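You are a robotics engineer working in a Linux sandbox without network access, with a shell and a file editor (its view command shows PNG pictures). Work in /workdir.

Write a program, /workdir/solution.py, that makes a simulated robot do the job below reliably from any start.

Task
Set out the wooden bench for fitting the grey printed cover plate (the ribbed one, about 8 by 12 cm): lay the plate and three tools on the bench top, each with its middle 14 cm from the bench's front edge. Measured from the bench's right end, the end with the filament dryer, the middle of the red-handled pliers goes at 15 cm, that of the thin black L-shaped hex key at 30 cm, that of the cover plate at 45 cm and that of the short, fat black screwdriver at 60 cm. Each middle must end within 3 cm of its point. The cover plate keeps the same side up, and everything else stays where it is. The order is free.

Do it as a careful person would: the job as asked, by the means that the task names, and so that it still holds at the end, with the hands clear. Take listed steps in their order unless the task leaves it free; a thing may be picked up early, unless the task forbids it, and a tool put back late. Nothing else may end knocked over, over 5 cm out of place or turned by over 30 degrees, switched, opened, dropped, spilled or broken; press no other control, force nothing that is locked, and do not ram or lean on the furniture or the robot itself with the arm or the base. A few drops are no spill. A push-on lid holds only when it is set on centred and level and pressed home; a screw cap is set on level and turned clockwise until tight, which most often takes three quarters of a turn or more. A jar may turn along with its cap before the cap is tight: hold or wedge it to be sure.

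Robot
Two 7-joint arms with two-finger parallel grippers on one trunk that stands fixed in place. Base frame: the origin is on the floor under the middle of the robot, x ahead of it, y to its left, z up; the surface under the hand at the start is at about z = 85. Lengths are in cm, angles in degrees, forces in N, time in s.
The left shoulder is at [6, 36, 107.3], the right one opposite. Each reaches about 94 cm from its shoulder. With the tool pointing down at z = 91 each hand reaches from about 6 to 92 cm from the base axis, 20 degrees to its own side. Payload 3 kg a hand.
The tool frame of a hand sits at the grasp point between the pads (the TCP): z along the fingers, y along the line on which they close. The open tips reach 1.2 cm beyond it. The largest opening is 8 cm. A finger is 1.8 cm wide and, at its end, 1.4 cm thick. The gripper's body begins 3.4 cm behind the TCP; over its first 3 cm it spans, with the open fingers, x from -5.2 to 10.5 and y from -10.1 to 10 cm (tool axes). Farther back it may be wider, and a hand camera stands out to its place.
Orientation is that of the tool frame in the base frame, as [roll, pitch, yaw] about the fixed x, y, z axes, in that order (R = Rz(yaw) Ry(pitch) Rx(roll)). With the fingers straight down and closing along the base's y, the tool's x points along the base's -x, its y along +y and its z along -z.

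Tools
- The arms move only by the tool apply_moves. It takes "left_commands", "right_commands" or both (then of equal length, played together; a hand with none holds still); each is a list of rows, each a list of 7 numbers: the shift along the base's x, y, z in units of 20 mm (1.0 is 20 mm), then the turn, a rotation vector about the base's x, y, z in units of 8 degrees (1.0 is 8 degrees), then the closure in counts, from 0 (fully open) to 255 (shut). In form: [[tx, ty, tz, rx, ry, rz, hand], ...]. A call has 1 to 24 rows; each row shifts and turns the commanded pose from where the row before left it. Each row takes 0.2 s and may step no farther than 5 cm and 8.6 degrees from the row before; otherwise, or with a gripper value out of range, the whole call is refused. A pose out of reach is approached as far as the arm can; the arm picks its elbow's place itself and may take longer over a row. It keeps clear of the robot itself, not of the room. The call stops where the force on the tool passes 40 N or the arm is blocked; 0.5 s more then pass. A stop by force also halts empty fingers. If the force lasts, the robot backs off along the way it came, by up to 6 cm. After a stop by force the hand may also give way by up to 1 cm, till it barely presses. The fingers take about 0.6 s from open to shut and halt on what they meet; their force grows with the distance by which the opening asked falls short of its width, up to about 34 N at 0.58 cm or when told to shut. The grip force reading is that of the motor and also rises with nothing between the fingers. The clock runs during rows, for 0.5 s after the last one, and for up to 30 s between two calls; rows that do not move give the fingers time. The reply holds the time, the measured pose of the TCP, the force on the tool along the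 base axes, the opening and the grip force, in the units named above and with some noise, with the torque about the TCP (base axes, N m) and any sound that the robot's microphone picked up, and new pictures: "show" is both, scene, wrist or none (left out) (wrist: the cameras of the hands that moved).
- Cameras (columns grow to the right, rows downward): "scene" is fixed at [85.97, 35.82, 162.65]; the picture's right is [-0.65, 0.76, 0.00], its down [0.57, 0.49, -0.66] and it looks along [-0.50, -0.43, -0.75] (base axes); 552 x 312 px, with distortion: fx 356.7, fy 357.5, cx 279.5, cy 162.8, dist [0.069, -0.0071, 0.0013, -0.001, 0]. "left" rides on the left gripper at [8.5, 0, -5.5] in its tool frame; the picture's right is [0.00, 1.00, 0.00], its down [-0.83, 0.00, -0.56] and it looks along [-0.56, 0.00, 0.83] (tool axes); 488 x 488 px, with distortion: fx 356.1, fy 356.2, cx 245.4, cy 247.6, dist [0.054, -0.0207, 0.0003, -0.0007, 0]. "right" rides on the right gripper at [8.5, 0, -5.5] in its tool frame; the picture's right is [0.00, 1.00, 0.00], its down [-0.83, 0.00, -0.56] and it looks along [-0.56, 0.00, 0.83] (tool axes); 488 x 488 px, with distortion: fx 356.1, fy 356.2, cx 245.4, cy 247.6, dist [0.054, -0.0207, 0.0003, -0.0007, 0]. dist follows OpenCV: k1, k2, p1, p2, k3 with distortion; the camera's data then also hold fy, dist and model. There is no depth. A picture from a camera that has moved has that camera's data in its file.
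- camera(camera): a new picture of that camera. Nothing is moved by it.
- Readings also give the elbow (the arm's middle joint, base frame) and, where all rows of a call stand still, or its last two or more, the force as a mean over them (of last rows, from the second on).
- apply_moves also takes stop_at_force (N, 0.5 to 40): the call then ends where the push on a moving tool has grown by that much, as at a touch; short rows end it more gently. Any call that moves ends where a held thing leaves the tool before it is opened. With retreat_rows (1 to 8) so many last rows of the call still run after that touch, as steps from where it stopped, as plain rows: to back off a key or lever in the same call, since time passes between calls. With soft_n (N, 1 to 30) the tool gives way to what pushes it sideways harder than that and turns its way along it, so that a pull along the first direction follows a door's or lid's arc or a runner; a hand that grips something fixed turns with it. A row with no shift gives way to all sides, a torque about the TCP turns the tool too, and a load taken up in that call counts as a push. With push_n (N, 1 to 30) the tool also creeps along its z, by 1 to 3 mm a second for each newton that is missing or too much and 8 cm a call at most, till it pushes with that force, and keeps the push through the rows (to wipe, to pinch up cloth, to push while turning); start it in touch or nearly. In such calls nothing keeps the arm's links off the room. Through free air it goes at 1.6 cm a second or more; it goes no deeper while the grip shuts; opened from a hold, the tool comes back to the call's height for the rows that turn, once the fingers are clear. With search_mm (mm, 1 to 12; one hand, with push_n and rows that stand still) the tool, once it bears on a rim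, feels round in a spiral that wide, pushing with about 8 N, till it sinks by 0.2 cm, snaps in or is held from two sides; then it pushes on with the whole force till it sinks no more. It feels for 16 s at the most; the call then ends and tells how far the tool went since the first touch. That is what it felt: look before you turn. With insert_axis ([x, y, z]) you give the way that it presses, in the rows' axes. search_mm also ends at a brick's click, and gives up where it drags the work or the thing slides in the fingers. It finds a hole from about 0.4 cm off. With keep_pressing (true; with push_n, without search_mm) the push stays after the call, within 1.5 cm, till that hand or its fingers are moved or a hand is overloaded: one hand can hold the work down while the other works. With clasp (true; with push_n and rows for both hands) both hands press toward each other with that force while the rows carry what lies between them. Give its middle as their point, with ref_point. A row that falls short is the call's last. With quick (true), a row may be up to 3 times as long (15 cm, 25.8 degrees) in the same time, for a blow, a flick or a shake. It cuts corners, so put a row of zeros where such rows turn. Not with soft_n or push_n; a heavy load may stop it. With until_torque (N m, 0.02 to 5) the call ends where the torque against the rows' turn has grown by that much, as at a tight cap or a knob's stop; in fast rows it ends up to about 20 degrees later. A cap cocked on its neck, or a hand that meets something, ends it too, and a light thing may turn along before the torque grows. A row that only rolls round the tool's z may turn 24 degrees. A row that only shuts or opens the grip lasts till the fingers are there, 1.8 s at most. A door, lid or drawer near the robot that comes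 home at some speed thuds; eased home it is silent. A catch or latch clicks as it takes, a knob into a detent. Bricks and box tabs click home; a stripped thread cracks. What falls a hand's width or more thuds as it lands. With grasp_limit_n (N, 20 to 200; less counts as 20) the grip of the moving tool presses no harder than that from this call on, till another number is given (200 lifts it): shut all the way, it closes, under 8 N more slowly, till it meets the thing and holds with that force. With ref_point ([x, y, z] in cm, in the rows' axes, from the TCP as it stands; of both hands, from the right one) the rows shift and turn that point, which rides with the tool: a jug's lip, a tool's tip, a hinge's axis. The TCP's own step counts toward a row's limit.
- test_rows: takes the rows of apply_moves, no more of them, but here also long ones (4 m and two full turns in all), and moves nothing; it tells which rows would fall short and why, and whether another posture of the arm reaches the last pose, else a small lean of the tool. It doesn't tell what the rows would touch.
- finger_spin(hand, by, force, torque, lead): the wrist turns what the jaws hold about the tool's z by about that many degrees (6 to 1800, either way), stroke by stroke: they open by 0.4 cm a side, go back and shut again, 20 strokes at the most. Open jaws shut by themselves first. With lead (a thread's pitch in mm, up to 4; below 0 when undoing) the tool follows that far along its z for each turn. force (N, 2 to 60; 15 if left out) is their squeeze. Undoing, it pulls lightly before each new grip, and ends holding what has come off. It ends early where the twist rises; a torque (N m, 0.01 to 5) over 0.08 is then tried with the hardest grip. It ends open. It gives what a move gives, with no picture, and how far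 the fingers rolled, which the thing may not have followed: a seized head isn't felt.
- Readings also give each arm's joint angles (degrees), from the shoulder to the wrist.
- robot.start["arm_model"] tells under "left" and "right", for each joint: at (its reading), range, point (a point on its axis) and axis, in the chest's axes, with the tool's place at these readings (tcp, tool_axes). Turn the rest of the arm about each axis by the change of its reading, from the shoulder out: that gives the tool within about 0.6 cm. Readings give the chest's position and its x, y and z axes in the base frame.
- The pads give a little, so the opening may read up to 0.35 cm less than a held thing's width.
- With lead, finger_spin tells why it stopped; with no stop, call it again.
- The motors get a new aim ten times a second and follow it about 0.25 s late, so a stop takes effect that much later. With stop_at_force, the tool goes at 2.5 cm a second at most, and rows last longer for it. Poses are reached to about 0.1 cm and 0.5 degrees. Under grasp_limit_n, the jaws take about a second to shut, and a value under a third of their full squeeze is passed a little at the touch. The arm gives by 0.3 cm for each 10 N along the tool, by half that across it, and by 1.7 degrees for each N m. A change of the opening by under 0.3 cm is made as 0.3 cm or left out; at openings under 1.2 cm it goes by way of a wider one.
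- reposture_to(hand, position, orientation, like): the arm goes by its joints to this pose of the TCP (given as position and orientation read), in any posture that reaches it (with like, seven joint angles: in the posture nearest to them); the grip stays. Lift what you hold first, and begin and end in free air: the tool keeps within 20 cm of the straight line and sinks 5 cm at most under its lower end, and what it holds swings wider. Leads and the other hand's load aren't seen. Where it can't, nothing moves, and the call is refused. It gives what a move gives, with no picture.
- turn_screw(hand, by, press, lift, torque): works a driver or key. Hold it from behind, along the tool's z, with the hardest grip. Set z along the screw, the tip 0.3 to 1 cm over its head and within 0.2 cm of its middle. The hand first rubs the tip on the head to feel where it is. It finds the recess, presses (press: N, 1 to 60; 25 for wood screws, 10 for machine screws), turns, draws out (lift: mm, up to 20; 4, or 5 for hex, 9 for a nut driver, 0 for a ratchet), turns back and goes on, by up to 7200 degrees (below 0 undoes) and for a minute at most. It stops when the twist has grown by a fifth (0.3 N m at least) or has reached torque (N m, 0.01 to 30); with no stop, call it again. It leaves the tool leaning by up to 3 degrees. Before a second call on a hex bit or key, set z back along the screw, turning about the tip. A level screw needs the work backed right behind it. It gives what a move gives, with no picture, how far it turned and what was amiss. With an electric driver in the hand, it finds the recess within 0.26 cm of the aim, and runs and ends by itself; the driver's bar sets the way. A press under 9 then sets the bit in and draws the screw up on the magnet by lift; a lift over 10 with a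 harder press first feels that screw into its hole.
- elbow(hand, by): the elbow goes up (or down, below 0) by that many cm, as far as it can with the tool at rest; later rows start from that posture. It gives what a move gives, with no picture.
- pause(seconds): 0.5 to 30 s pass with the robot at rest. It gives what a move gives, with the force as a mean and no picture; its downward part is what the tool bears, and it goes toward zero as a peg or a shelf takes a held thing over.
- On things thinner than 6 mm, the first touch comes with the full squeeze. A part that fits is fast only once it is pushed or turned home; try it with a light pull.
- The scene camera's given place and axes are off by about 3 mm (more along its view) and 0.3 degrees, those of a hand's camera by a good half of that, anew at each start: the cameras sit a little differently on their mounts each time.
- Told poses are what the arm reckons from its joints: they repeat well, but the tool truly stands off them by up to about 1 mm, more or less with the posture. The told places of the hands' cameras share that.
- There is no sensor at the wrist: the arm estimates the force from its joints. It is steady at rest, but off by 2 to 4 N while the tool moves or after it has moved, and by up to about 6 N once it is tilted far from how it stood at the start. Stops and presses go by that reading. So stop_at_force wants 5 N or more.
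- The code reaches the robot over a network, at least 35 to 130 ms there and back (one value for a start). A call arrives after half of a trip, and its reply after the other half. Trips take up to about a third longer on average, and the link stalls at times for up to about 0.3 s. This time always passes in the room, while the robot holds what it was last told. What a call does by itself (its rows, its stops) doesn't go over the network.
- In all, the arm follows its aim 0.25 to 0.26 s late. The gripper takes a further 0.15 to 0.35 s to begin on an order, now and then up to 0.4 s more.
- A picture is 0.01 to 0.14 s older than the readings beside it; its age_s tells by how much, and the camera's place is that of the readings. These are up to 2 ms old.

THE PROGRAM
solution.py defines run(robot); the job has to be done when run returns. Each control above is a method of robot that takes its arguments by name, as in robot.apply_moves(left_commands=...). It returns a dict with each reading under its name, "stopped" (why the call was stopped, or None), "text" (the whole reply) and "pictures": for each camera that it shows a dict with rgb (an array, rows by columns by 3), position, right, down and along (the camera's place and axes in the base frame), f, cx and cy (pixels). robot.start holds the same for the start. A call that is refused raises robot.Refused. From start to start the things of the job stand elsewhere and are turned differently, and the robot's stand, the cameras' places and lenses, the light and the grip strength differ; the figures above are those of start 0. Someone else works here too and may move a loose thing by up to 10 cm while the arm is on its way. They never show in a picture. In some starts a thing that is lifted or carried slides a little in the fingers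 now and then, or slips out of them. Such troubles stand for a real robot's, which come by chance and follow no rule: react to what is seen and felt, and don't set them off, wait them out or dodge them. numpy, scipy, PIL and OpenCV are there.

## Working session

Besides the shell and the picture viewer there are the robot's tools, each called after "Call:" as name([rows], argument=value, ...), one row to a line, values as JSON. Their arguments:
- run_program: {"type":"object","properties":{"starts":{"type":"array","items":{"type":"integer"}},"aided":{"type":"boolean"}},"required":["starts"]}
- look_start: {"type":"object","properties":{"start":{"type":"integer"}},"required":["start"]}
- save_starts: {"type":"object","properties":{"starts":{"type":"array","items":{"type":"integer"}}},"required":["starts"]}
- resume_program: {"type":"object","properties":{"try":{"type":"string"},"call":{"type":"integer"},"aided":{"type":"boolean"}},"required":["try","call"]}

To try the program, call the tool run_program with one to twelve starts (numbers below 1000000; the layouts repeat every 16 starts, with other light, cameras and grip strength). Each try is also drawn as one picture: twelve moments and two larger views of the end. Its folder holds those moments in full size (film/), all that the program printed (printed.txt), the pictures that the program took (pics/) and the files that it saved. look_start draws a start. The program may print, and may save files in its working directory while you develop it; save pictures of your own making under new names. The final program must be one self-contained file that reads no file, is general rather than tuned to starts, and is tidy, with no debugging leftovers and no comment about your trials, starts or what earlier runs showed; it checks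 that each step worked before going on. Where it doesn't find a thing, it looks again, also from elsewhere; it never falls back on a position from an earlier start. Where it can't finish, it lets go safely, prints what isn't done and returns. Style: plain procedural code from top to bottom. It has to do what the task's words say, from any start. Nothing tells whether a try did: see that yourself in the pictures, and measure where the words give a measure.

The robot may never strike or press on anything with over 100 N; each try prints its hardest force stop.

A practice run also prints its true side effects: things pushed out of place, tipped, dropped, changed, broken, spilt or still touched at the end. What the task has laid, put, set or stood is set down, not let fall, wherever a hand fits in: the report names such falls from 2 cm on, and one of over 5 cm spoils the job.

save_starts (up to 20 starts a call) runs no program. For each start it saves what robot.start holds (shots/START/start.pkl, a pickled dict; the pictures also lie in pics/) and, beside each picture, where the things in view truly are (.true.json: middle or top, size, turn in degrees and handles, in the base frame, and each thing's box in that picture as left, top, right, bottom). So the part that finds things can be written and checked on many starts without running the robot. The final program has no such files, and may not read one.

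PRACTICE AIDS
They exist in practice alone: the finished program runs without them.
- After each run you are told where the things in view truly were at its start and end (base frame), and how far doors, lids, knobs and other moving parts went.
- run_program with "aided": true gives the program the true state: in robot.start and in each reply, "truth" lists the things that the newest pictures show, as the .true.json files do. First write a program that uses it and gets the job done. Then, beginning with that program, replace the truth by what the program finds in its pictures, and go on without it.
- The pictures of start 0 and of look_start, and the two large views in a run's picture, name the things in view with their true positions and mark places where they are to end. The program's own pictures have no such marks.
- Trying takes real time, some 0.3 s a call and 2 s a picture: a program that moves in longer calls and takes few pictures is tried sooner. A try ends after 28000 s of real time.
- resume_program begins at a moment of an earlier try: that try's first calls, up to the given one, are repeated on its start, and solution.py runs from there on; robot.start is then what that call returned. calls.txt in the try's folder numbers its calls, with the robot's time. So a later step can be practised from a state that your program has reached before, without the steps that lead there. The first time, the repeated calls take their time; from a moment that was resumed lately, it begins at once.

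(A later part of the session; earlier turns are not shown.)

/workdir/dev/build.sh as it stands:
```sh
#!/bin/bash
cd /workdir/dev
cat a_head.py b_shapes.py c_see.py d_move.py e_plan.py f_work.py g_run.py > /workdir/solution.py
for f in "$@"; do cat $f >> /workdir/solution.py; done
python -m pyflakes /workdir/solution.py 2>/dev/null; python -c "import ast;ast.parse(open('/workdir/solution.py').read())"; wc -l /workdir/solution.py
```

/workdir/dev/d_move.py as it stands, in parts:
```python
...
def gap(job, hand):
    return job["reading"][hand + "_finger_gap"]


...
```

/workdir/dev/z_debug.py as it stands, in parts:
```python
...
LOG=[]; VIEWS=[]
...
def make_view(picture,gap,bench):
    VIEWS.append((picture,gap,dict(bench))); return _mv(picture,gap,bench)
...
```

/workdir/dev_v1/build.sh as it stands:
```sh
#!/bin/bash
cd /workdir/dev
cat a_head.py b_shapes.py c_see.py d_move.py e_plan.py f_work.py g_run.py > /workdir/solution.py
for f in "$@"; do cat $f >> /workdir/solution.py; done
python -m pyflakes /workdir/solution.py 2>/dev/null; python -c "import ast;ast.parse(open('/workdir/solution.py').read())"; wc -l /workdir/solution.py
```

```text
truly, at the start (base frame, cm): pliers middle [76.8, -20.2, 85.8], turned -82.0 degrees; finishing bench top top [73.0, 46.0, 85.0], turned -90.0 degrees; grey printed cover plate middle [71.3, -3.8, 86.0], turned 0.0 degrees; stubby screwdriver middle [69.1, 10.9, 86.6], turned -90.0 degrees; hex key middle [53.1, 28.0, 85.2], turned 0.0 degrees; brass insert of the green block middle [76.5, 25.0, 86.6], slid to 0.0 (shut 0.0, open 0.6); green printed block middle [76.5, 25.0, 85.7], turned -90.0 degrees; brass insert of the grey block middle [77.5, 17.0, 86.6], slid to 0.0 (shut 0.0, open 0.6); brass insert of the white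 block middle [77.0, 33.0, 86.6], slid to 0.0 (shut 0.0, open 0.6); grey printed block middle [77.5, 17.0, 85.7], turned -90.0 degrees; white printed block middle [77.0, 33.0, 85.7], turned -90.0 degrees; sanding block middle [79.0, 6.0, 86.5], turned -5.0 degrees; support scrap middle [74.5, 47.3, 86.0], turned -97.0 degrees; yellow scrap tray middle [77.5, 46.5, 87.0], turned 0.0 degrees; support scrap middle [77.5, 46.5, 86.0], turned -88.0 degrees; support scrap middle [80.5, 45.7, 86.0], turned -79.0 degrees
truly, at the end (base frame, cm): pliers middle [58.3, -29.3, 85.8], turned -86.0 degrees; finishing bench top top [73.0, 46.0, 85.0], turned -90.0 degrees; grey printed cover plate middle [59.0, 1.1, 86.0], turned 0.0 degrees; stubby screwdriver middle [59.1, 15.9, 86.6], turned -90.0 degrees; hex key middle [59.0, -14.0, 85.2], turned -1.0 degrees; heater lead middle [96.9, 19.5, 106.5]; brass insert of the green block middle [76.5, 25.0, 86.6], slid to 0.0 (shut 0.0, open 0.6); insert press handle middle [97.2, 27.5, 104.9], slid to -0.0 (shut 0.0, open 6.0); green printed block middle [76.5, 25.0, 85.7], turned -90.0 degrees; brass insert of the grey block middle [77.5, 17.0, 86.6], slid to 0.0 (shut 0.0, open 0.6); brass insert of the white block middle [77.0, 33.0, 86.6], slid to 0.0 (shut 0.0, open 0.6); grey printed block middle [77.5, 17.0, 85.7], turned -90.0 degrees; dryer dial middle [84.5, -20.0, 88.7], turned to -12.1 degrees (shut -35.0, open 35.0); white printed block middle [77.0, 33.0, 85.7], turned -90.0 degrees; orange desiccant cartridge middle [77.0, -36.0, 86.5], turned -30.0 degrees; dryer start key middle [84.6, -35.0, 88.8], slid to -0.0 (shut 0.0, open 0.3)
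truly, parts that move: brass insert of the green block slides from 0 (shut) to 6 (open) mm: 0 at the start, 0 to 0 on the way, 0 at the end; brass insert of the grey block slides from 0 (shut) to 6 (open) mm: 0 at the start, 0 to 0 on the way, 0 at the end; brass insert of the white block slides from 0 (shut) to 6 (open) mm: 0 at the start, 0 to 0 on the way, 0 at the end; insert press handle slides from 0 (shut) to 60 (open) mm: -0 at the start, -0 to -0 on the way, -0 at the end; dryer dial turns from -35 (shut) to 35 (open) degrees: -35 at the start, -35 to -12 on the way, -12.1 at the end; dryer start key slides from 0 (shut) to 3 (open) mm: -0 at the start, -0 to -0 on the way, -0 at the end; dryer lid turns from 0 (shut) to 100 (open) degrees: -0 at the start, -0 to -0 on the way, -0 at the end; insert press switch turns from -35 (shut) to 35 (open) degrees: -35 at the start, -35 to -35 on the way, -35 at the end
No longer in the same place: pliers.
Attempt 1 at the pliers: the approach was broken off.
Attempt 2 at the pliers: the approach was broken off.
Done: pliers, last seen 0.5 cm from the goal.
Done: hex key, last seen 0.2 cm from the goal.
Done: screwdriver, last seen 0.3 cm from the goal.
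Done: cover plate, last seen 0.2 cm from the goal.

start 67: the program ran to its end; ended at 243 s after 136 calls; force stops 0; side effects: none; picture: runs/021_start67/film.png
truly, at the start (base frame, cm): pliers middle [83.9, -25.6, 85.8], turned -82.0 degrees; finishing bench top top [78.0, 41.0, 85.0], turned -90.0 degrees; grey printed cover plate middle [85.8, -9.1, 86.0], turned 0.0 degrees; stubby screwdriver middle [75.1, 17.9, 86.6], turned -90.0 degrees; hex key middle [72.2, 32.9, 85.2], turned 0.0 degrees; brass insert of the white block middle [82.0, 28.0, 86.6], slid to 0.0 (shut 0.0, open 0.6); white printed block middle [82.0, 28.0, 85.7], turned -90.0 degrees; brass insert of the green block middle [81.5, 20.0, 86.6], slid to 0.0 (shut 0.0, open 0.6); green printed block middle [81.5, 20.0, 85.7], turned -90.0 degrees; support scrap middle [79.5, 42.3, 86.0], turned -97.0 degrees; orange desiccant cartridge middle [82.0, -41.0, 86.5], turned -30.0 degrees; yellow scrap tray middle [82.5, 41.5, 87.0], turned 0.0 degrees; support scrap middle [82.5, 41.5, 86.0], turned -88.0 degrees; dryer dial middle [89.4, -25.0, 88.7], turned to -35.0 degrees (shut -35.0, open 35.0); brass insert of the grey block middle [82.5, 12.0, 86.6], slid to 0.0 (shut 0.0, open 0.6); support scrap middle [85.5, 40.7, 86.0], turned -79.0 degrees
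truly, at the end (base frame, cm): pliers middle [63.3, -34.4, 85.8], turned -80.0 degrees; finishing bench top top [78.0, 41.0, 85.0], turned -90.0 degrees; grey printed cover plate middle [63.8, -4.1, 86.0], turned 0.0 degrees; stubby screwdriver middle [63.9, 10.4, 86.6], turned -91.0 degrees; hex key middle [63.9, -19.5, 85.2], turned 0.0 degrees; heater lead middle [101.9, 14.5, 106.5]; brass insert of the green block middle [81.5, 20.0, 86.6], slid to 0.0 (shut 0.0, open 0.6); green printed block middle [81.5, 20.0, 85.7], turned -90.0 degrees; insert press handle middle [102.2, 22.4, 104.9], slid to -0.0 (shut 0.0, open 6.0); brass insert of the grey block middle [82.5, 12.0, 86.6], slid to 0.0 (shut 0.0, open 0.6); brass insert of the white block middle [82.0, 28.0, 86.6], slid to 0.0 (shut 0.0, open 0.6); grey printed block middle [82.5, 12.0, 85.7], turned -90.0 degrees; dryer dial middle [89.4, -25.0, 88.7], turned to -35.0 degrees (shut -35.0, open 35.0); white printed block middle [82.0, 28.0, 85.7], turned -90.0 degrees; orange desiccant cartridge middle [82.0, -41.0, 86.5], turned -30.0 degrees; dryer start key middle [89.6, -40.0, 88.8], slid to -0.0 (shut 0.0, open 0.3)
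truly, parts that move: brass insert of the white block slides from 0 (shut) to 6 (open) mm: 0 at the start, 0 to 0 on the way, 0 at the end; brass insert of the green block slides from 0 (shut) to 6 (open) mm: 0 at the start, 0 to 0 on the way, 0 at the end; dryer dial turns from -35 (shut) to 35 (open) degrees: -35 at the start, -35 to -35 on the way, -35 at the end; brass insert of the grey block slides from 0 (shut) to 6 (open) mm: 0 at the start, 0 to 0 on the way, 0 at the end; insert press handle slides from 0 (shut) to 60 (open) mm: -0 at the start, -0 to -0 on the way, -0 at the end; dryer start key slides from 0 (shut) to 3 (open) mm: -0 at the start, -0 to -0 on the way, -0 at the end; dryer lid turns from 0 (shut) to 100 (open) degrees: -0 at the start, -0 to -0 on the way, -0 at the end; insert press switch turns from -35 (shut) to 35 (open) degrees: -35 at the start, -35 to -35 on the way, -35 at the end
Done: pliers, last seen 0.4 cm from the goal.
Done: hex key, last seen 0.4 cm from the goal.
Done: screwdriver, last seen 0.4 cm from the goal.
Done: cover plate, last seen 0.3 cm from the goal.

start 68: the program ran to its end; ended at 201 s after 114 calls; force stops 0; side effects: none; picture: runs/021_start68/film.png
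truly, at the start (base frame, cm): pliers middle [61.5, -21.7, 85.8], turned -82.0 degrees; finishing bench top top [58.0, 46.0, 85.0], turned -90.0 degrees; grey printed cover plate middle [61.7, -6.1, 86.0], turned 0.0 degrees; stubby screwdriver middle [55.4, 20.7, 86.6], turned -90.0 degrees; hex key middle [50.8, 35.8, 85.2], turned 0.0 degrees; dryer dial middle [69.4, -20.0, 88.7], turned to -35.0 degrees (shut -35.0, open 35.0); dryer start key middle [69.6, -35.0, 88.8], slid to -0.0 (shut 0.0, open 0.3); orange desiccant cartridge middle [62.0, -36.0, 86.5], turned -30.0 degrees; dryer lid middle [85.6, -27.1, 98.2], turned to -0.0 degrees (shut 0.0, open 100.0); brass insert of the green block middle [61.5, 25.0, 86.6], slid to 0.0 (shut 0.0, open 0.6); filament dryer middle [84.3, -27.0, 90.7], turned -90.0 degrees; green printed block middle [61.5, 25.0, 85.7], turned -90.0 degrees; brass insert of the grey block middle [62.5, 17.0, 86.6], slid to 0.0 (shut 0.0, open 0.6); brass insert of the white block middle [62.0, 33.0, 86.6], slid to 0.0 (shut 0.0, open 0.6); grey printed block middle [62.5, 17.0, 85.7], turned -90.0 degrees; filament dryer plug middle [79.7, -4.0, 92.5], turned -90.0 degrees
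truly, at the end (base frame, cm): pliers middle [43.0, -29.2, 85.8], turned -81.0 degrees; finishing bench top top [58.0, 46.0, 85.0], turned -90.0 degrees; grey printed cover plate middle [43.9, 1.2, 86.0], turned 0.0 degrees; stubby screwdriver middle [43.9, 15.9, 86.6], turned -90.0 degrees; hex key middle [43.8, -13.9, 85.2], turned 0.0 degrees; brass insert of the green block middle [61.5, 25.0, 86.6], slid to 0.0 (shut 0.0, open 0.6); heater lead middle [81.9, 19.5, 106.5]; green printed block middle [61.5, 25.0, 85.7], turned -90.0 degrees; insert press handle middle [82.2, 27.4, 104.9], slid to -0.0 (shut 0.0, open 6.0); brass insert of the grey block middle [62.5, 17.0, 86.6], slid to 0.0 (shut 0.0, open 0.6); brass insert of the white block middle [62.0, 33.0, 86.6], slid to 0.0 (shut 0.0, open 0.6); dryer dial middle [69.4, -20.0, 88.7], turned to -35.0 degrees (shut -35.0, open 35.0); grey printed block middle [62.5, 17.0, 85.7], turned -90.0 degrees; white printed block middle [62.0, 33.0, 85.7], turned -90.0 degrees; orange desiccant cartridge middle [62.0, -36.0, 86.5], turned -30.0 degrees; dryer start key middle [69.6, -35.0, 88.8], slid to -0.0 (shut 0.0, open 0.3)
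truly, parts that move: dryer dial turns from -35 (shut) to 35 (open) degrees: -35 at the start, -35 to -35 on the way, -35 at the end; dryer start key slides from 0 (shut) to 3 (open) mm: -0 at the start, -0 to -0 on the way, -0 at the end; dryer lid turns from 0 (shut) to 100 (open) degrees: -0 at the start, -0 to -0 on the way, -0 at the end; brass insert of the green block slides from 0 (shut) to 6 (open) mm: 0 at the start, 0 to 0 on the way, 0 at the end; brass insert of the grey block slides from 0 (shut) to 6 (open) mm: 0 at the start, 0 to 0 on the way, 0 at the end; brass insert of the white block slides from 0 (shut) to 6 (open) mm: 0 at the start, 0 to 0 on the way, 0 at the end; insert press handle slides from 0 (shut) to 60 (open) mm: -0 at the start, -0 to -0 on the way, -0 at the end; insert press switch turns from -35 (shut) to 35 (open) degrees: -35 at the start, -35 to -35 on the way, -35 at the end
Done: pliers, last seen 0.4 cm from the goal.
Done: hex key, last seen 0.1 cm from the goal.
Done: screwdriver, last seen 0.1 cm from the goal.
Done: cover plate, last seen 0.2 cm from the goal.

start 69: the program ran to its end; ended at 192 s after 112 calls; force stops 0; side effects: none; picture: runs/021_start69/film.png
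truly, at the start (base frame, cm): pliers middle [79.5, -21.3, 85.8], turned -82.0 degrees; finishing bench top top [73.0, 46.0, 85.0], turned -90.0 degrees; grey printed cover plate middle [71.7, -3.2, 86.0], turned 0.0 degrees; stubby screwdriver middle [70.0, 22.3, 86.6], turned -90.0 degrees; hex key middle [55.0, 29.2, 85.2], turned 0.0 degrees; brass insert of the grey block middle [77.5, 17.0, 86.6], slid to 0.0 (shut 0.0, open 0.6); brass insert of the green block middle [76.5, 25.0, 86.6], slid to 0.0 (shut 0.0, open 0.6); grey printed block middle [77.5, 17.0, 85.7], turned -90.0 degrees; green printed block middle [76.5, 25.0, 85.7], turned -90.0 degrees; brass insert of the white block middle [77.0, 33.0, 86.6], slid to 0.0 (shut 0.0, open 0.6); sanding block middle [79.0, 6.0, 86.5], turned -5.0 degrees; white printed block middle [77.0, 33.0, 85.7], turned -90.0 degrees; heater lead middle [96.9, 19.5, 106.5]; orange desiccant cartridge middle [77.0, -36.0, 86.5], turned -30.0 degrees; insert press handle middle [97.2, 27.4, 104.9], slid to -0.0 (shut 0.0, open 6.0); insert press switch middle [90.2, 16.8, 87.3], turned to -35.0 degrees (shut -35.0, open 35.0)
truly, at the end (base frame, cm): pliers middle [58.4, -29.2, 85.8], turned -80.0 degrees; finishing bench top top [73.0, 46.0, 85.0], turned -90.0 degrees; grey printed cover plate middle [59.0, 1.1, 86.0], turned 0.0 degrees; stubby screwdriver middle [59.2, 15.8, 86.6], turned -90.0 degrees; hex key middle [59.2, -14.2, 85.2], turned -1.0 degrees; heater lead middle [96.9, 19.5, 106.5]; brass insert of the green block middle [76.5, 25.0, 86.6], slid to 0.0 (shut 0.0, open 0.6); insert press handle middle [97.2, 27.4, 104.9], slid to -0.0 (shut 0.0, open 6.0); green printed block middle [76.5,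 25.0, 85.7], turned -90.0 degrees; brass insert of the grey block middle [77.5, 17.0, 86.6], slid to 0.0 (shut 0.0, open 0.6); brass insert of the white block middle [77.0, 33.0, 86.6], slid to 0.0 (shut 0.0, open 0.6); dryer dial middle [84.4, -20.0, 88.7], turned to -35.0 degrees (shut -35.0, open 35.0); grey printed block middle [77.5, 17.0, 85.7], turned -90.0 degrees; white printed block middle [77.0, 33.0, 85.7], turned -90.0 degrees; orange desiccant cartridge middle [77.0, -36.0, 86.5], turned -30.0 degrees; dryer start key middle [84.6, -35.0, 88.8], slid to -0.0 (shut 0.0, open 0.3)
truly, parts that move: brass insert of the grey block slides from 0 (shut) to 6 (open) mm: 0 at the start, 0 to 0 on the way, 0 at the end; brass insert of the green block slides from 0 (shut) to 6 (open) mm: 0 at the start, 0 to 0 on the way, 0 at the end; brass insert of the white block slides from 0 (shut) to 6 (open) mm: 0 at the start, 0 to 0 on the way, 0 at the end; insert press handle slides from 0 (shut) to 60 (open) mm: -0 at the start, -0 to -0 on the way, -0 at the end; insert press switch turns from -35 (shut) to 35 (open) degrees: -35 at the start, -35 to -35 on the way, -35 at the end; dryer dial turns from -35 (shut) to 35 (open) degrees: -35 at the start, -35 to -35 on the way, -35 at the end; dryer start key slides from 0 (shut) to 3 (open) mm: -0 at the start, -0 to -0 on the way, -0 at the end; dryer lid turns from 0 (shut) to 100 (open) degrees: -0 at the start, -0 to -0 on the way, -0 at the end
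Done: pliers, last seen 0.3 cm from the goal.
Done: hex key, last seen 0.3 cm from the goal.
Done: screwdriver, last seen 0.5 cm from the goal.
Done: cover plate, last seen 0.2 cm from the goal.

start 70: the program ran to its end; ended at 198 s after 113 calls; force stops 0; side effects: none; picture: runs/021_start70/film.png
truly, at the start (base frame, cm): pliers middle [75.9, -19.0, 85.8], turned -82.0 degrees; finishing bench top top [73.0, 46.0, 85.0], turned -90.0 degrees; grey printed cover plate middle [81.2, -4.0, 86.0], turned 0.0 degrees; stubby screwdriver middle [67.2, 24.5, 86.6], turned -90.0 degrees; hex key middle [54.4, 35.1, 85.2], turned 0.0 degrees; brass insert of the green block middle [76.5, 25.0, 86.6], slid to 0.0 (shut 0.0, open 0.6); green printed block middle [76.5, 25.0, 85.7], turned -90.0 degrees; brass insert of the grey block middle [77.5, 17.0, 86.6], slid to 0.0 (shut 0.0, open 0.6); grey printed block middle [77.5, 17.0, 85.7], turned -90.0 degrees; brass insert of the white block middle [77.0, 33.0, 86.6], slid to 0.0 (shut 0.0, open 0.6); white printed block middle [77.0, 33.0, 85.7], turned -90.0 degrees; sanding block middle [79.0, 6.0, 86.5], turned -5.0 degrees; heater lead middle [96.9, 19.5, 106.5]; insert press handle middle [97.2, 27.4, 104.9], slid to -0.0 (shut 0.0, open 6.0); support scrap middle [74.5, 47.3, 86.0], turned -97.0 degrees; yellow scrap tray middle [77.5, 46.5, 87.0], turned 0.0 degrees
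truly, at the end (base frame, cm): pliers middle [58.4, -29.5, 85.8], turned -80.0 degrees; finishing bench top top [73.0, 46.0, 85.0], turned -90.0 degrees; grey printed cover plate middle [59.1, 0.9, 86.0], turned 0.0 degrees; stubby screwdriver middle [59.2, 15.8, 86.6], turned -90.0 degrees; hex key middle [58.9, -14.3, 85.2], turned 0.0 degrees; heater lead middle [96.9, 19.5, 106.5]; brass insert of the green block middle [76.5, 25.0, 86.6], slid to 0.0 (shut 0.0, open 0.6); insert press handle middle [97.2, 27.4, 104.9], slid to -0.0 (shut 0.0, open 6.0); green printed block middle [76.5, 25.0, 85.7], turned -90.0 degrees; brass insert of the grey block middle [77.5, 17.0, 86.6], slid to 0.0 (shut 0.0, open 0.6); brass insert of the white block middle [77.0, 33.0, 86.6], slid to 0.0 (shut 0.0, open 0.6); grey printed block middle [77.5, 17.0, 85.7], turned -90.0 degrees; dryer dial middle [84.4, -20.0, 88.7], turned to -35.0 degrees (shut -35.0, open 35.0); white printed block middle [77.0, 33.0, 85.7], turned -90.0 degrees; orange desiccant cartridge middle [77.0, -36.0, 86.5], turned -30.0 degrees; dryer start key middle [84.6, -35.0, 88.8], slid to -0.0 (shut 0.0, open 0.3)
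truly, parts that move: brass insert of the green block slides from 0 (shut) to 6 (open) mm: 0 at the start, 0 to 0 on the way, 0 at the end; brass insert of the grey block slides from 0 (shut) to 6 (open) mm: 0 at the start, 0 to 0 on the way, 0 at the end; brass insert of the white block slides from 0 (shut) to 6 (open) mm: 0 at the start, 0 to 0 on the way, 0 at the end; insert press handle slides from 0 (shut) to 60 (open) mm: -0 at the start, -0 to -0 on the way, -0 at the end; dryer dial turns from -35 (shut) to 35 (open) degrees: -35 at the start, -35 to -35 on the way, -35 at the end; dryer start key slides from 0 (shut) to 3 (open) mm: -0 at the start, -0 to -0 on the way, -0 at the end; dryer lid turns from 0 (shut) to 100 (open) degrees: -0 at the start, -0 to -0 on the way, -0 at the end; insert press switch turns from -35 (shut) to 35 (open) degrees: -35 at the start, -35 to -35 on the way, -35 at the end
Done: pliers, last seen 0.5 cm from the goal.
Done: hex key, last seen 0.3 cm from the goal.
Done: screwdriver, last seen 0.2 cm from the goal.
Done: cover plate, last seen 0.3 cm from the goal.

start 71: the program ran to its end; ended at 251 s after 149 calls; force stops 0; side effects: none; picture: runs/021_start71/film.png
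truly, at the start (base frame, cm): pliers middle [79.3, -31.3, 85.8], turned -82.0 degrees; finishing bench top top [73.0, 36.0, 85.0], turned -90.0 degrees; grey printed cover plate middle [71.7, -15.4, 86.0], turned 0.0 degrees; stubby screwdriver middle [67.8, 13.6, 86.6], turned -90.0 degrees; hex key middle [58.0, 22.8, 85.2], turned 0.0 degrees; brass insert of the green block middle [76.5, 15.0, 86.6], slid to 0.0 (shut 0.0, open 0.6); brass insert of the grey block middle [77.5, 7.0, 86.6], slid to 0.0 (shut 0.0, open 0.6); green printed block middle [76.5, 15.0, 85.7], turned -90.0 degrees; grey printed block middle [77.5, 7.0, 85.7], turned -90.0 degrees; heater lead middle [96.9, 9.5, 106.5]; brass insert of the white block middle [77.0, 23.0, 86.6], slid to 0.0 (shut 0.0, open 0.6); white printed block middle [77.0, 23.0, 85.7], turned -90.0 degrees; insert press handle middle [97.2, 17.4, 104.9], slid to -0.0 (shut 0.0, open 6.0); sanding block middle [79.0, -4.0, 86.5], turned -5.0 degrees; insert press switch middle [90.2, 6.8, 87.3], turned to -35.0 degrees (shut -35.0, open 35.0); support scrap middle [74.5, 37.3, 86.0], turned -97.0 degrees
truly, at the end (base frame, cm): pliers middle [58.1, -39.3, 85.8], turned -81.0 degrees; finishing bench top top [73.0, 36.0, 85.0], turned -90.0 degrees; grey printed cover plate middle [58.8, -8.9, 86.0], turned 0.0 degrees; stubby screwdriver middle [58.9, 6.2, 86.6], turned -88.0 degrees; hex key middle [59.0, -23.9, 85.2], turned 0.0 degrees; brass insert of the green block middle [76.5, 15.0, 86.6], slid to 0.0 (shut 0.0, open 0.6); heater lead middle [96.9, 9.5, 106.5]; green printed block middle [76.5, 15.0, 85.7], turned -90.0 degrees; insert press handle middle [97.2, 17.4, 104.9], slid to -0.0 (shut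 0.0, open 6.0); brass insert of the grey block middle [77.5, 7.0, 86.6], slid to 0.0 (shut 0.0, open 0.6); brass insert of the white block middle [77.0, 23.0, 86.6], slid to 0.0 (shut 0.0, open 0.6); grey printed block middle [77.5, 7.0, 85.7], turned -90.0 degrees; white printed block middle [77.0, 23.0, 85.7], turned -90.0 degrees; dryer dial middle [84.4, -30.0, 88.7], turned to -35.0 degrees (shut -35.0, open 35.0); orange desiccant cartridge middle [77.0, -46.0, 86.5], turned -30.0 degrees; dryer start key middle [84.6, -45.0, 88.8], slid to -0.0 (shut 0.0, open 0.3)
truly, parts that move: brass insert of the green block slides from 0 (shut) to 6 (open) mm: 0 at the start, 0 to 0 on the way, 0 at the end; brass insert of the grey block slides from 0 (shut) to 6 (open) mm: 0 at the start, 0 to 0 on the way, 0 at the end; brass insert of the white block slides from 0 (shut) to 6 (open) mm: 0 at the start, 0 to 0 on the way, 0 at the end; insert press handle slides from 0 (shut) to 60 (open) mm: -0 at the start, -0 to -0 on the way, -0 at the end; insert press switch turns from -35 (shut) to 35 (open) degrees: -35 at the start, -35 to -35 on the way, -35 at the end; dryer dial turns from -35 (shut) to 35 (open) degrees: -35 at the start, -35 to -35 on the way, -35 at the end; dryer start key slides from 0 (shut) to 3 (open) mm: -0 at the start, -0 to -0 on the way, -0 at the end; dryer lid turns from 0 (shut) to 100 (open) degrees: -0 at the start, -0 to -0 on the way, -0 at the end
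No longer in the same place: screwdriver.
Attempt 1 at the screwdriver: the approach was broken off.
Done: pliers, last seen 0.3 cm from the goal.
Done: hex key, last seen 0.2 cm from the goal.
Done: screwdriver, last seen 0.2 cm from the goal.
Done: cover plate, last seen 0.4 cm from the goal.
```

View /workdir/runs/021_start66/film.png

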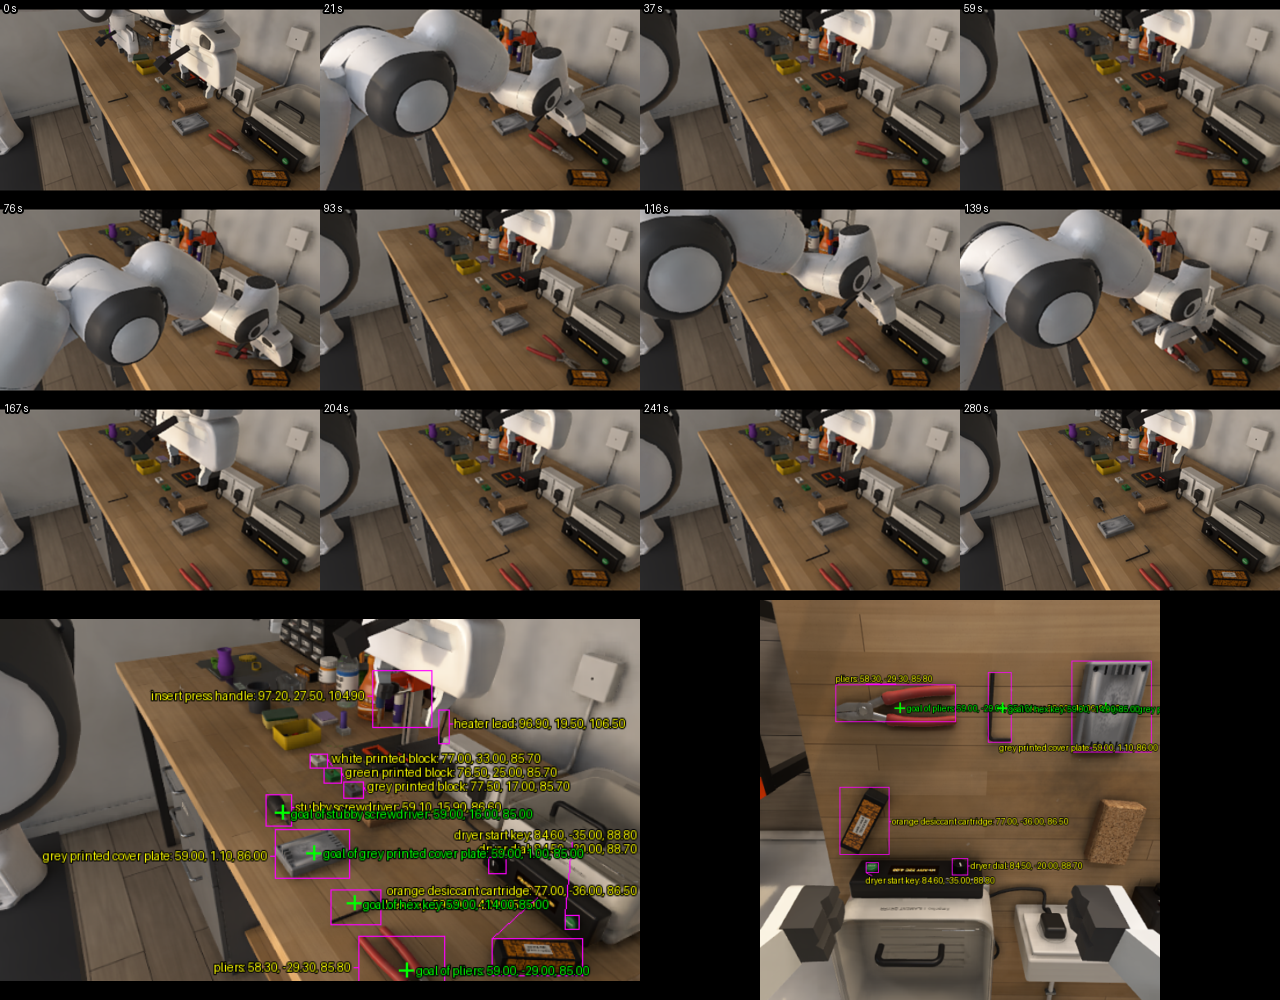

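```bash
cd /workdir/runs/021_start66; ls . pics film | head -100; head -75 calls.txt | cut -c1-260
```

```text
.:
calls.txt
film
film.png
pics
printed.txt
solution.py

film:
00_0s.png
01_21s.png
02_37s.png
03_59s.png
04_76s.png
05_93s.png
06_116s.png
07_139s.png
08_167s.png
09_204s.png
10_241s.png
11_280s.png

pics:
000_left.json
000_left.png
000_right.json
000_right.png
000_scene.json
000_scene.png
002_right.json
002_right.png
004_right.json
004_right.png
005_right.json
005_right.png
008_left.json
008_left.png
010_right.json
010_right.png
014_right.json
014_right.png
018_right.json
018_right.png
020_right.json
020_right.png
024_right.json
024_right.png
027_left.json
027_left.png
031_right.json
031_right.png
035_right.json
035_right.png
037_right.json
037_right.png
044_right.json
044_right.png
047_left.json
047_left.png
051_right.json
051_right.png
055_right.json
055_right.png
057_right.json
057_right.png
069_right.json
069_right.png
072_left.json
072_left.png
076_right.json
076_right.png
080_right.json
080_right.png
082_right.json
082_right.png
092_right.json
092_right.png
095_left.json
095_left.png
099_right.json
099_right.png
102_right.json
102_right.png
105_right.json
105_right.png
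118_right.json
118_right.png
120_left.json
120_left.png
124_left.json
124_left.png
127_left.json
127_left.png
129_left.json
129_left.png
144_left.json
144_left.png
147_right.json
147_right.png
150_left.json
1 1.4 s apply_moves
2 1.5 s camera
3 3.1 s apply_moves
4 3.2 s camera
5 3.4 s camera
6 5.1 s apply_moves
7 5.2 s camera
8 9.3 s apply_moves
9 9.5 s camera
10 14.8 s apply_moves
11 16.7 s apply_moves
12 16.8 s camera
13 19.8 s apply_moves
14 21.0 s apply_moves
15 21.1 s camera
16 22.6 s apply_moves
17 22.7 s camera
18 24.5 s apply_moves
19 26.8 s apply_moves
20 26.9 s camera
21 32.3 s apply_moves
22 32.4 s camera
23 37.5 s apply_moves
24 39.3 s apply_moves
25 39.4 s camera
26 42.4 s apply_moves
27 43.7 s apply_moves
28 43.8 s camera
29 45.2 s apply_moves
30 45.3 s camera
31 46.8 s apply_moves
32 48.1 s apply_moves
33 49.7 s apply_moves
34 51.1 s apply_moves
35 53.4 s apply_moves
36 53.6 s camera
37 58.8 s apply_moves
38 58.9 s camera
39 64.4 s apply_moves
40 66.6 s apply_moves
41 66.7 s camera
42 69.5 s apply_moves
43 70.7 s apply_moves
44 70.8 s camera
45 72.2 s apply_moves
46 72.4 s camera
47 74.4 s apply_moves
48 75.8 s apply_moves
49 78.8 s apply_moves
50 79.6 s apply_moves
51 82.2 s apply_moves
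52 84.1 s apply_moves
53 85.5 s apply_moves
54 87.7 s apply_moves
55 87.8 s camera
56 93.0 s apply_moves
57 93.1 s camera
58 98.6 s apply_moves
59 100.2 s apply_moves
60 100.4 s camera
61 103.0 s apply_moves
62 104.2 s apply_moves
63 104.4 s camera
64 105.8 s apply_moves
65 105.9 s camera
66 107.9 s apply_moves
67 109.7 s apply_moves
68 113.3 s apply_moves
69 114.1 s apply_moves
70 115.9 s apply_moves
71 116.8 s apply_moves
72 118.8 s apply_moves
73 118.9 s camera
74 124.2 s apply_moves
75 124.4 s camera
```

```bash
cd /workdir; cp solution.py dev/sol_021.txt; cat dev/z_debug.py; bash dev/build.sh z_debug.py
```

```text
# ---- development tracing (not part of the final program)
import pickle, time, traceback
LOG=[]; VIEWS=[]
def _t(job): return job['reading']['t']
def _wrap(fn, post):
    f=globals()[fn]
    def g(*a,**k):
        r=f(*a,**k); s=post(r,*a,**k)
        if s: LOG.append(f'  [{fn}] {s}')
        return r
    globals()[fn]=g
R2=lambda x: None if x is None else np.round(x,2).tolist()
_wrap('shift',lambda r,job,hand,by,*a,**k: (not r or tcp(job,hand)[2]<4.5) and f"t{_t(job)} {hand} by {R2(by)} -> {R2(tcp(job,hand))} gap {gap(job,hand)} F {job['reading'][hand+'_contact_force']} {(job['reading']['stopped'] or '')[:90 if 'limit' not in (job['reading']['stopped'] or '') else 400]}")
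_wrap('move',lambda r,job,hand,place,axes,**k: (not r) and f"FAILED {hand} {R2(place)} at {R2(tcp(job,hand))} {job['reading']['stopped']} ... {job['reading']['text'][-300:]!r}")
_wrap('survey',lambda r,job: f"t{_t(job)} n{len(r[0])} "+str({k:R2(v) for k,v in r[1].items()}))
_wrap('find_bench',lambda r,job: f"{job['bench']} back {job.get('back')}")
_wrap('match',lambda r,view,name,pose: (view['eye'][2]<30 or .6<r[0]-.4*(1-r[1])<.85) and f"#{len(VIEWS)-1} h{view['eye'][2]:.0f} {name} {R2(pose)} fit {r[0]:.2f} shown {r[1]:.2f}")
_w=lambda r: r and f"{r['label']} spot {R2(r['spot'])} yaw {r['yaw']:.0f} lean {r['lean']} open {r['opening']:.1f}"
_wrap('best_grip',lambda r,job,hand,name,pose,space: f"{hand} {name} {_w(r)} "+(f"clear {finger_clearance(space,r,pose):.2f} room {back_room(job,r,pose):.1f}" if r else ''))
_wrap('best_hook',lambda r,job,hand,pose,space: f"{hand} {_w(r)} "+(f"clear {finger_clearance(space,r,pose):.2f} room {back_room(job,r,pose):.1f}" if r else ''))
_wrap('best_press',lambda r,job,hand,name,pose: f"{hand} {name} {_w(r)}")
_wrap('best_route',lambda r,*a: f"{[R2(x) for x in r[0]]} overlap {r[1]:.2f}")
_wrap('work_on',lambda r,job,hand,name,*a: f"==== {hand} {name}: {r}")
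_mv=make_view
def make_view(picture,gap,bench):
    VIEWS.append((picture,gap,dict(bench))); return _mv(picture,gap,bench)
_cm=clearance_map
def clearance_map(views,name,pose):
    s=_cm(views,name,pose); cv2.imwrite(f'space{len(VIEWS):03d}.png',np.uint8(np.clip(s*60,0,255))); return s
_run=run
def run(robot):
    t0=time.time()
    try: _run(robot)
    except Exception: print(traceback.format_exc())
    LOG.append(f'real {time.time()-t0:.0f}s')
    open('log.txt','w').write('\n'.join(LOG)+'\n')
    pickle.dump([({k:v for k,v in p.items() if k!='rgb'},g,b) for p,g,b in VIEWS],open('views.pkl','wb'))
907 /workdir/solution.py
```

Call:
resume_program(try="021_start66", call=0, aided=true)

```text
refused: call: 1 to 161 in that try
```

```bash
cd /workdir; python - <<'E'
import json,glob
f=sorted(glob.glob('shots/*/pics/*true.json')+glob.glob('shots/*/*true.json'))[0]
print(f); d=json.load(open(f)); print(json.dumps(d)[:1500])
E
cat >> dev/z_debug.py <<'E'
_lk=look
def look(job,hand):
    rep=job["robot"].camera(camera=hand)
    tr=rep.get("truth")
    if tr: LOG.append('   truth '+str([t for t in (tr if isinstance(tr,list) else [tr]) if 'dial' in str(t) or 'pliers' in str(t)])[:600])
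    return make_view(rep["pictures"][hand], gap(job, hand), job["bench"])
E
bash dev/build.sh z_debug.py
```

```text
shots/0/pics/000_left.true.json
{"time_s": 0.0, "things": [{"name": "pliers", "centre": [60.1, -18.7, 85.8], "size": [17.3, 4.0, 1.6], "yaw": -82.0, "tilt": 1, "foot_top_z": [84.8, 86.7], "handles": [[60.2, -14.6, 85.7]]}, {"name": "finishing bench top", "top": [58.0, 46.0, 85.0], "size": [176.0, 52.0], "yaw": -90.0}, {"name": "grey printed cover plate", "centre": [58.3, -3.2, 86.0], "size": [12.0, 8.0, 2.0], "yaw": 0.0, "tilt": 0, "foot_top_z": [85.0, 87.0], "box": [-4, 233, 6, 266]}, {"name": "stubby screwdriver", "centre": [53.5, 23.7, 86.6], "size": [9.5, 3.6, 3.3], "yaw": -90.0, "tilt": 0, "foot_top_z": [85.0, 88.3], "handles": [[53.5, 26.3, 86.6]], "box": [166, 144, 274, 188]}, {"name": "hex key", "centre": [38.2, 28.8, 85.2], "size": [9.5, 3.6, 0.5], "yaw": 0.0, "tilt": 0, "foot_top_z": [85.0, 85.5], "handles": [[37.3, 27.3, 85.2]], "box": [260, -2, 310, 19]}, {"name": "brass insert of the green block", "centre": [61.5, 25.0, 86.6], "moves": "slides", "axis": [0.0, 0.0, -1.0], "now": 0.0, "shut_open": [0.0, 0.6], "box": [233, 239, 239, 247]}, {"name": "green printed block", "centre": [61.5, 25.0, 85.7], "size": [4.0, 3.0, 1.4], "yaw": -90.0, "tilt": 0, "foot_top_z": [85.0, 86.4], "box": [216, 222, 256, 252]}, {"name": "brass insert of the white block", "centre": [62.0, 33.0, 86.6], "moves": "slides", "axis": [0.0, 0.0, -1.0], "now": 0.0, "shut_open": [0.0, 0.6], "box": [312, 243, 319, 251]}, {"name": "brass insert of the grey block", "centre": [62.5, 17.0, 86.6], "moves": "slides", "axis": [0.0, 0.0,
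913 /workdir/solution.py
```

Call:
run_program(starts=[66], aided=true)

```text
start 66: the program ran to its end; ended at 225 s after 128 calls; force stops 0; side effects: none; picture: runs/022_start66/film.png
truly, at the start (base frame, cm): pliers middle [76.8, -20.2, 85.8], turned -82.0 degrees; finishing bench top top [73.0, 46.0, 85.0], turned -90.0 degrees; grey printed cover plate middle [71.3, -3.8, 86.0], turned 0.0 degrees; stubby screwdriver middle [69.1, 10.9, 86.6], turned -90.0 degrees; hex key middle [53.1, 28.0, 85.2], turned 0.0 degrees; brass insert of the green block middle [76.5, 25.0, 86.6], slid to 0.0 (shut 0.0, open 0.6); green printed block middle [76.5, 25.0, 85.7], turned -90.0 degrees; brass insert of the grey block middle [77.5, 17.0, 86.6], slid to 0.0 (shut 0.0, open 0.6); brass insert of the white block middle [77.0, 33.0, 86.6], slid to 0.0 (shut 0.0, open 0.6); grey printed block middle [77.5, 17.0, 85.7], turned -90.0 degrees; white printed block middle [77.0, 33.0, 85.7], turned -90.0 degrees; sanding block middle [79.0, 6.0, 86.5], turned -5.0 degrees; support scrap middle [74.5, 47.3, 86.0], turned -97.0 degrees; yellow scrap tray middle [77.5, 46.5, 87.0], turned 0.0 degrees; support scrap middle [77.5, 46.5, 86.0], turned -88.0 degrees; support scrap middle [80.5, 45.7, 86.0], turned -79.0 degrees
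truly, at the end (base frame, cm): pliers middle [58.3, -29.3, 85.8], turned -80.0 degrees; finishing bench top top [73.0, 46.0, 85.0], turned -90.0 degrees; grey printed cover plate middle [59.0, 1.2, 86.0], turned 0.0 degrees; stubby screwdriver middle [59.1, 16.1, 86.6], turned -89.0 degrees; hex key middle [58.7, -13.2, 85.2], turned 9.0 degrees; heater lead middle [96.9, 19.5, 106.5]; brass insert of the green block middle [76.5, 25.0, 86.6], slid to 0.0 (shut 0.0, open 0.6); insert press handle middle [97.2, 27.5, 104.9], slid to -0.0 (shut 0.0, open 6.0); green printed block middle [76.5, 25.0, 85.7], turned -90.0 degrees; brass insert of the grey block middle [77.5, 17.0, 86.6], slid to 0.0 (shut 0.0, open 0.6); brass insert of the white block middle [77.0, 33.0, 86.6], slid to 0.0 (shut 0.0, open 0.6); dryer dial middle [84.4, -20.0, 88.7], turned to -35.0 degrees (shut -35.0, open 35.0); grey printed block middle [77.5, 17.0, 85.7], turned -90.0 degrees; white printed block middle [77.0, 33.0, 85.7], turned -90.0 degrees; orange desiccant cartridge middle [77.0, -36.0, 86.5], turned -30.0 degrees; dryer start key middle [84.6, -35.0, 88.8], slid to -0.0 (shut 0.0, open 0.3)
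truly, parts that move: brass insert of the green block slides from 0 (shut) to 6 (open) mm: 0 at the start, 0 to 0 on the way, 0 at the end; brass insert of the grey block slides from 0 (shut) to 6 (open) mm: 0 at the start, 0 to 0 on the way, 0 at the end; brass insert of the white block slides from 0 (shut) to 6 (open) mm: 0 at the start, 0 to 0 on the way, 0 at the end; insert press handle slides from 0 (shut) to 60 (open) mm: -0 at the start, -0 to -0 on the way, -0 at the end; dryer dial turns from -35 (shut) to 35 (open) degrees: -35 at the start, -35 to -35 on the way, -35 at the end; dryer start key slides from 0 (shut) to 3 (open) mm: -0 at the start, -0 to -0 on the way, -0 at the end; dryer lid turns from 0 (shut) to 100 (open) degrees: -0 at the start, -0 to -0 on the way, -0 at the end; insert press switch turns from -35 (shut) to 35 (open) degrees: -35 at the start, -35 to -35 on the way, -35 at the end
No longer in the same place: hex key.
Attempt 1 at the hex key: the approach was broken off.
Done: pliers, last seen 0.4 cm from the goal.
Done: hex key, last seen 0.7 cm from the goal.
Done: screwdriver, last seen 0.2 cm from the goal.
Done: cover plate, last seen 0.1 cm from the goal.
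```

```bash
cd /workdir; cat > solution.py <<'E'
def run(robot):
    s=robot.start
    print(s.get("text","")[:900])
E
python - <<'E'
import cv2,glob,numpy as np
fs=['014','018','020','031','035','037','051','055','057','076','080','082']
ims=[cv2.putText(cv2.resize(cv2.imread(f'/workdir/runs/021_start66/pics/{f}_right.png'),(366,366)),f,(5,20),0,.7,(0,255,0),2) for f in fs]
cv2.imwrite('/workdir/viz/m66.png',np.vstack([np.hstack(ims[i:i+3]) for i in (0,3,6,9)]))
E
```

```text
(no output)
```

Call:
resume_program(try="021_start66", call=33)

```text
start 66: the program ran to its end; ended at 50 s after 0 calls; force stops 0; side effects: dryer dial was changed; picture: runs/023_start66/film.png
truly, at the start (base frame, cm): pliers middle [76.8, -20.2, 85.8], turned -82.0 degrees; finishing bench top top [73.0, 46.0, 85.0], turned -90.0 degrees; grey printed cover plate middle [71.3, -3.8, 86.0], turned 0.0 degrees; stubby screwdriver middle [69.1, 10.9, 86.6], turned -90.0 degrees; hex key middle [53.1, 28.0, 85.2], turned 0.0 degrees; brass insert of the green block middle [76.5, 25.0, 86.6], slid to 0.0 (shut 0.0, open 0.6); green printed block middle [76.5, 25.0, 85.7], turned -90.0 degrees; brass insert of the grey block middle [77.5, 17.0, 86.6], slid to 0.0 (shut 0.0, open 0.6); brass insert of the white block middle [77.0, 33.0, 86.6], slid to 0.0 (shut 0.0, open 0.6); grey printed block middle [77.5, 17.0, 85.7], turned -90.0 degrees; white printed block middle [77.0, 33.0, 85.7], turned -90.0 degrees; sanding block middle [79.0, 6.0, 86.5], turned -5.0 degrees; support scrap middle [74.5, 47.3, 86.0], turned -97.0 degrees; yellow scrap tray middle [77.5, 46.5, 87.0], turned 0.0 degrees; support scrap middle [77.5, 46.5, 86.0], turned -88.0 degrees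; support scrap middle [80.5, 45.7, 86.0], turned -79.0 degrees
truly, at the end (base frame, cm): pliers middle [77.6, -25.0, 85.8], turned -46.0 degrees; finishing bench top top [73.0, 46.0, 85.0], turned -90.0 degrees; grey printed cover plate middle [71.3, -3.8, 86.0], turned 0.0 degrees; stubby screwdriver middle [69.1, 10.9, 86.6], turned -90.0 degrees; hex key middle [53.1, 28.0, 85.2], turned 0.0 degrees; dryer dial middle [84.5, -20.0, 88.7], turned to -12.1 degrees (shut -35.0, open 35.0); dryer start key middle [84.6, -35.0, 88.8], slid to -0.0 (shut 0.0, open 0.3); dryer lid middle [100.6, -27.1, 98.2], turned to -0.0 degrees (shut 0.0, open 100.0); orange desiccant cartridge middle [77.0, -36.0, 86.5], turned -30.0 degrees; filament dryer middle [99.4, -27.0, 90.7], turned -90.0 degrees; filament dryer cord middle [98.2, -11.9, 85.8]; insert press plug middle [94.7, 5.5, 92.5], turned -90.0 degrees; sanding block middle [79.0, 6.0, 86.5], turned -5.0 degrees; insert press cord middle [95.9, 8.9, 86.1]; insert press switch middle [90.2, 16.8, 87.3], turned to -35.0 degrees (shut -35.0, open 35.0); brass insert of the grey block middle [77.5, 17.0, 86.6], slid to 0.0 (shut 0.0, open 0.6)
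truly, parts that move: brass insert of the green block slides from 0 (shut) to 6 (open) mm: 0 at the start, 0 to 0 on the way, 0 at the end; brass insert of the grey block slides from 0 (shut) to 6 (open) mm: 0 at the start, 0 to 0 on the way, 0 at the end; brass insert of the white block slides from 0 (shut) to 6 (open) mm: 0 at the start, 0 to 0 on the way, 0 at the end; insert press handle slides from 0 (shut) to 60 (open) mm: -0 at the start, -0 to -0 on the way, -0 at the end; dryer dial turns from -35 (shut) to 35 (open) degrees: -35 at the start, -35 to -12 on the way, -12.1 at the end; dryer start key slides from 0 (shut) to 3 (open) mm: -0 at the start, -0 to -0 on the way, -0 at the end; dryer lid turns from 0 (shut) to 100 (open) degrees: -0 at the start, -0 to -0 on the way, -0 at the end; insert press switch turns from -35 (shut) to 35 (open) degrees: -35 at the start, -35 to -35 on the way, -35 at the end
t: 49.7
left_position: [51.1, 38.11, 124.98]
left_orientation: [-179.5, -0.1, -179.9]
left_contact_force: [0.1, 0.5, -0.7]
left_ft_torque: [0.05, -0.04, 0.0]
left_finger_gap: 7.99
left_finger_force: 0.2
left_joint angles: [-1.6, -19.0, -1.0, 112.5, 0.2, 86.5, -2.5]
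left_elbow: [3.52, 36.09, 139.91]
right_position: [83.24, -24.32, 100.96]
right_orientation: [179.9, 28.1, -179.7]
right_contact_force: [0.9, -0.5, 0.0]
right_ft_torque: [0.22, 0.18, 0.04]
right_finger_gap: 4.01
right_finger_force: 0.0
right_joint angles: [9.0, 32.8, -0.2, 90.5, -7.8, 29.0, 14.4]
right_elbow: [29.8, -32.3, 129.41]
right joints allow a turn about the tool's z of: [130.0, -250.0]
chest position: [0.02, 0.0, 107.31]
chest axes: [[1.0, 0.0, -0.0001], [0.0, 1.0, 0.0], [0.0001, 0.0, 1.0]]
```

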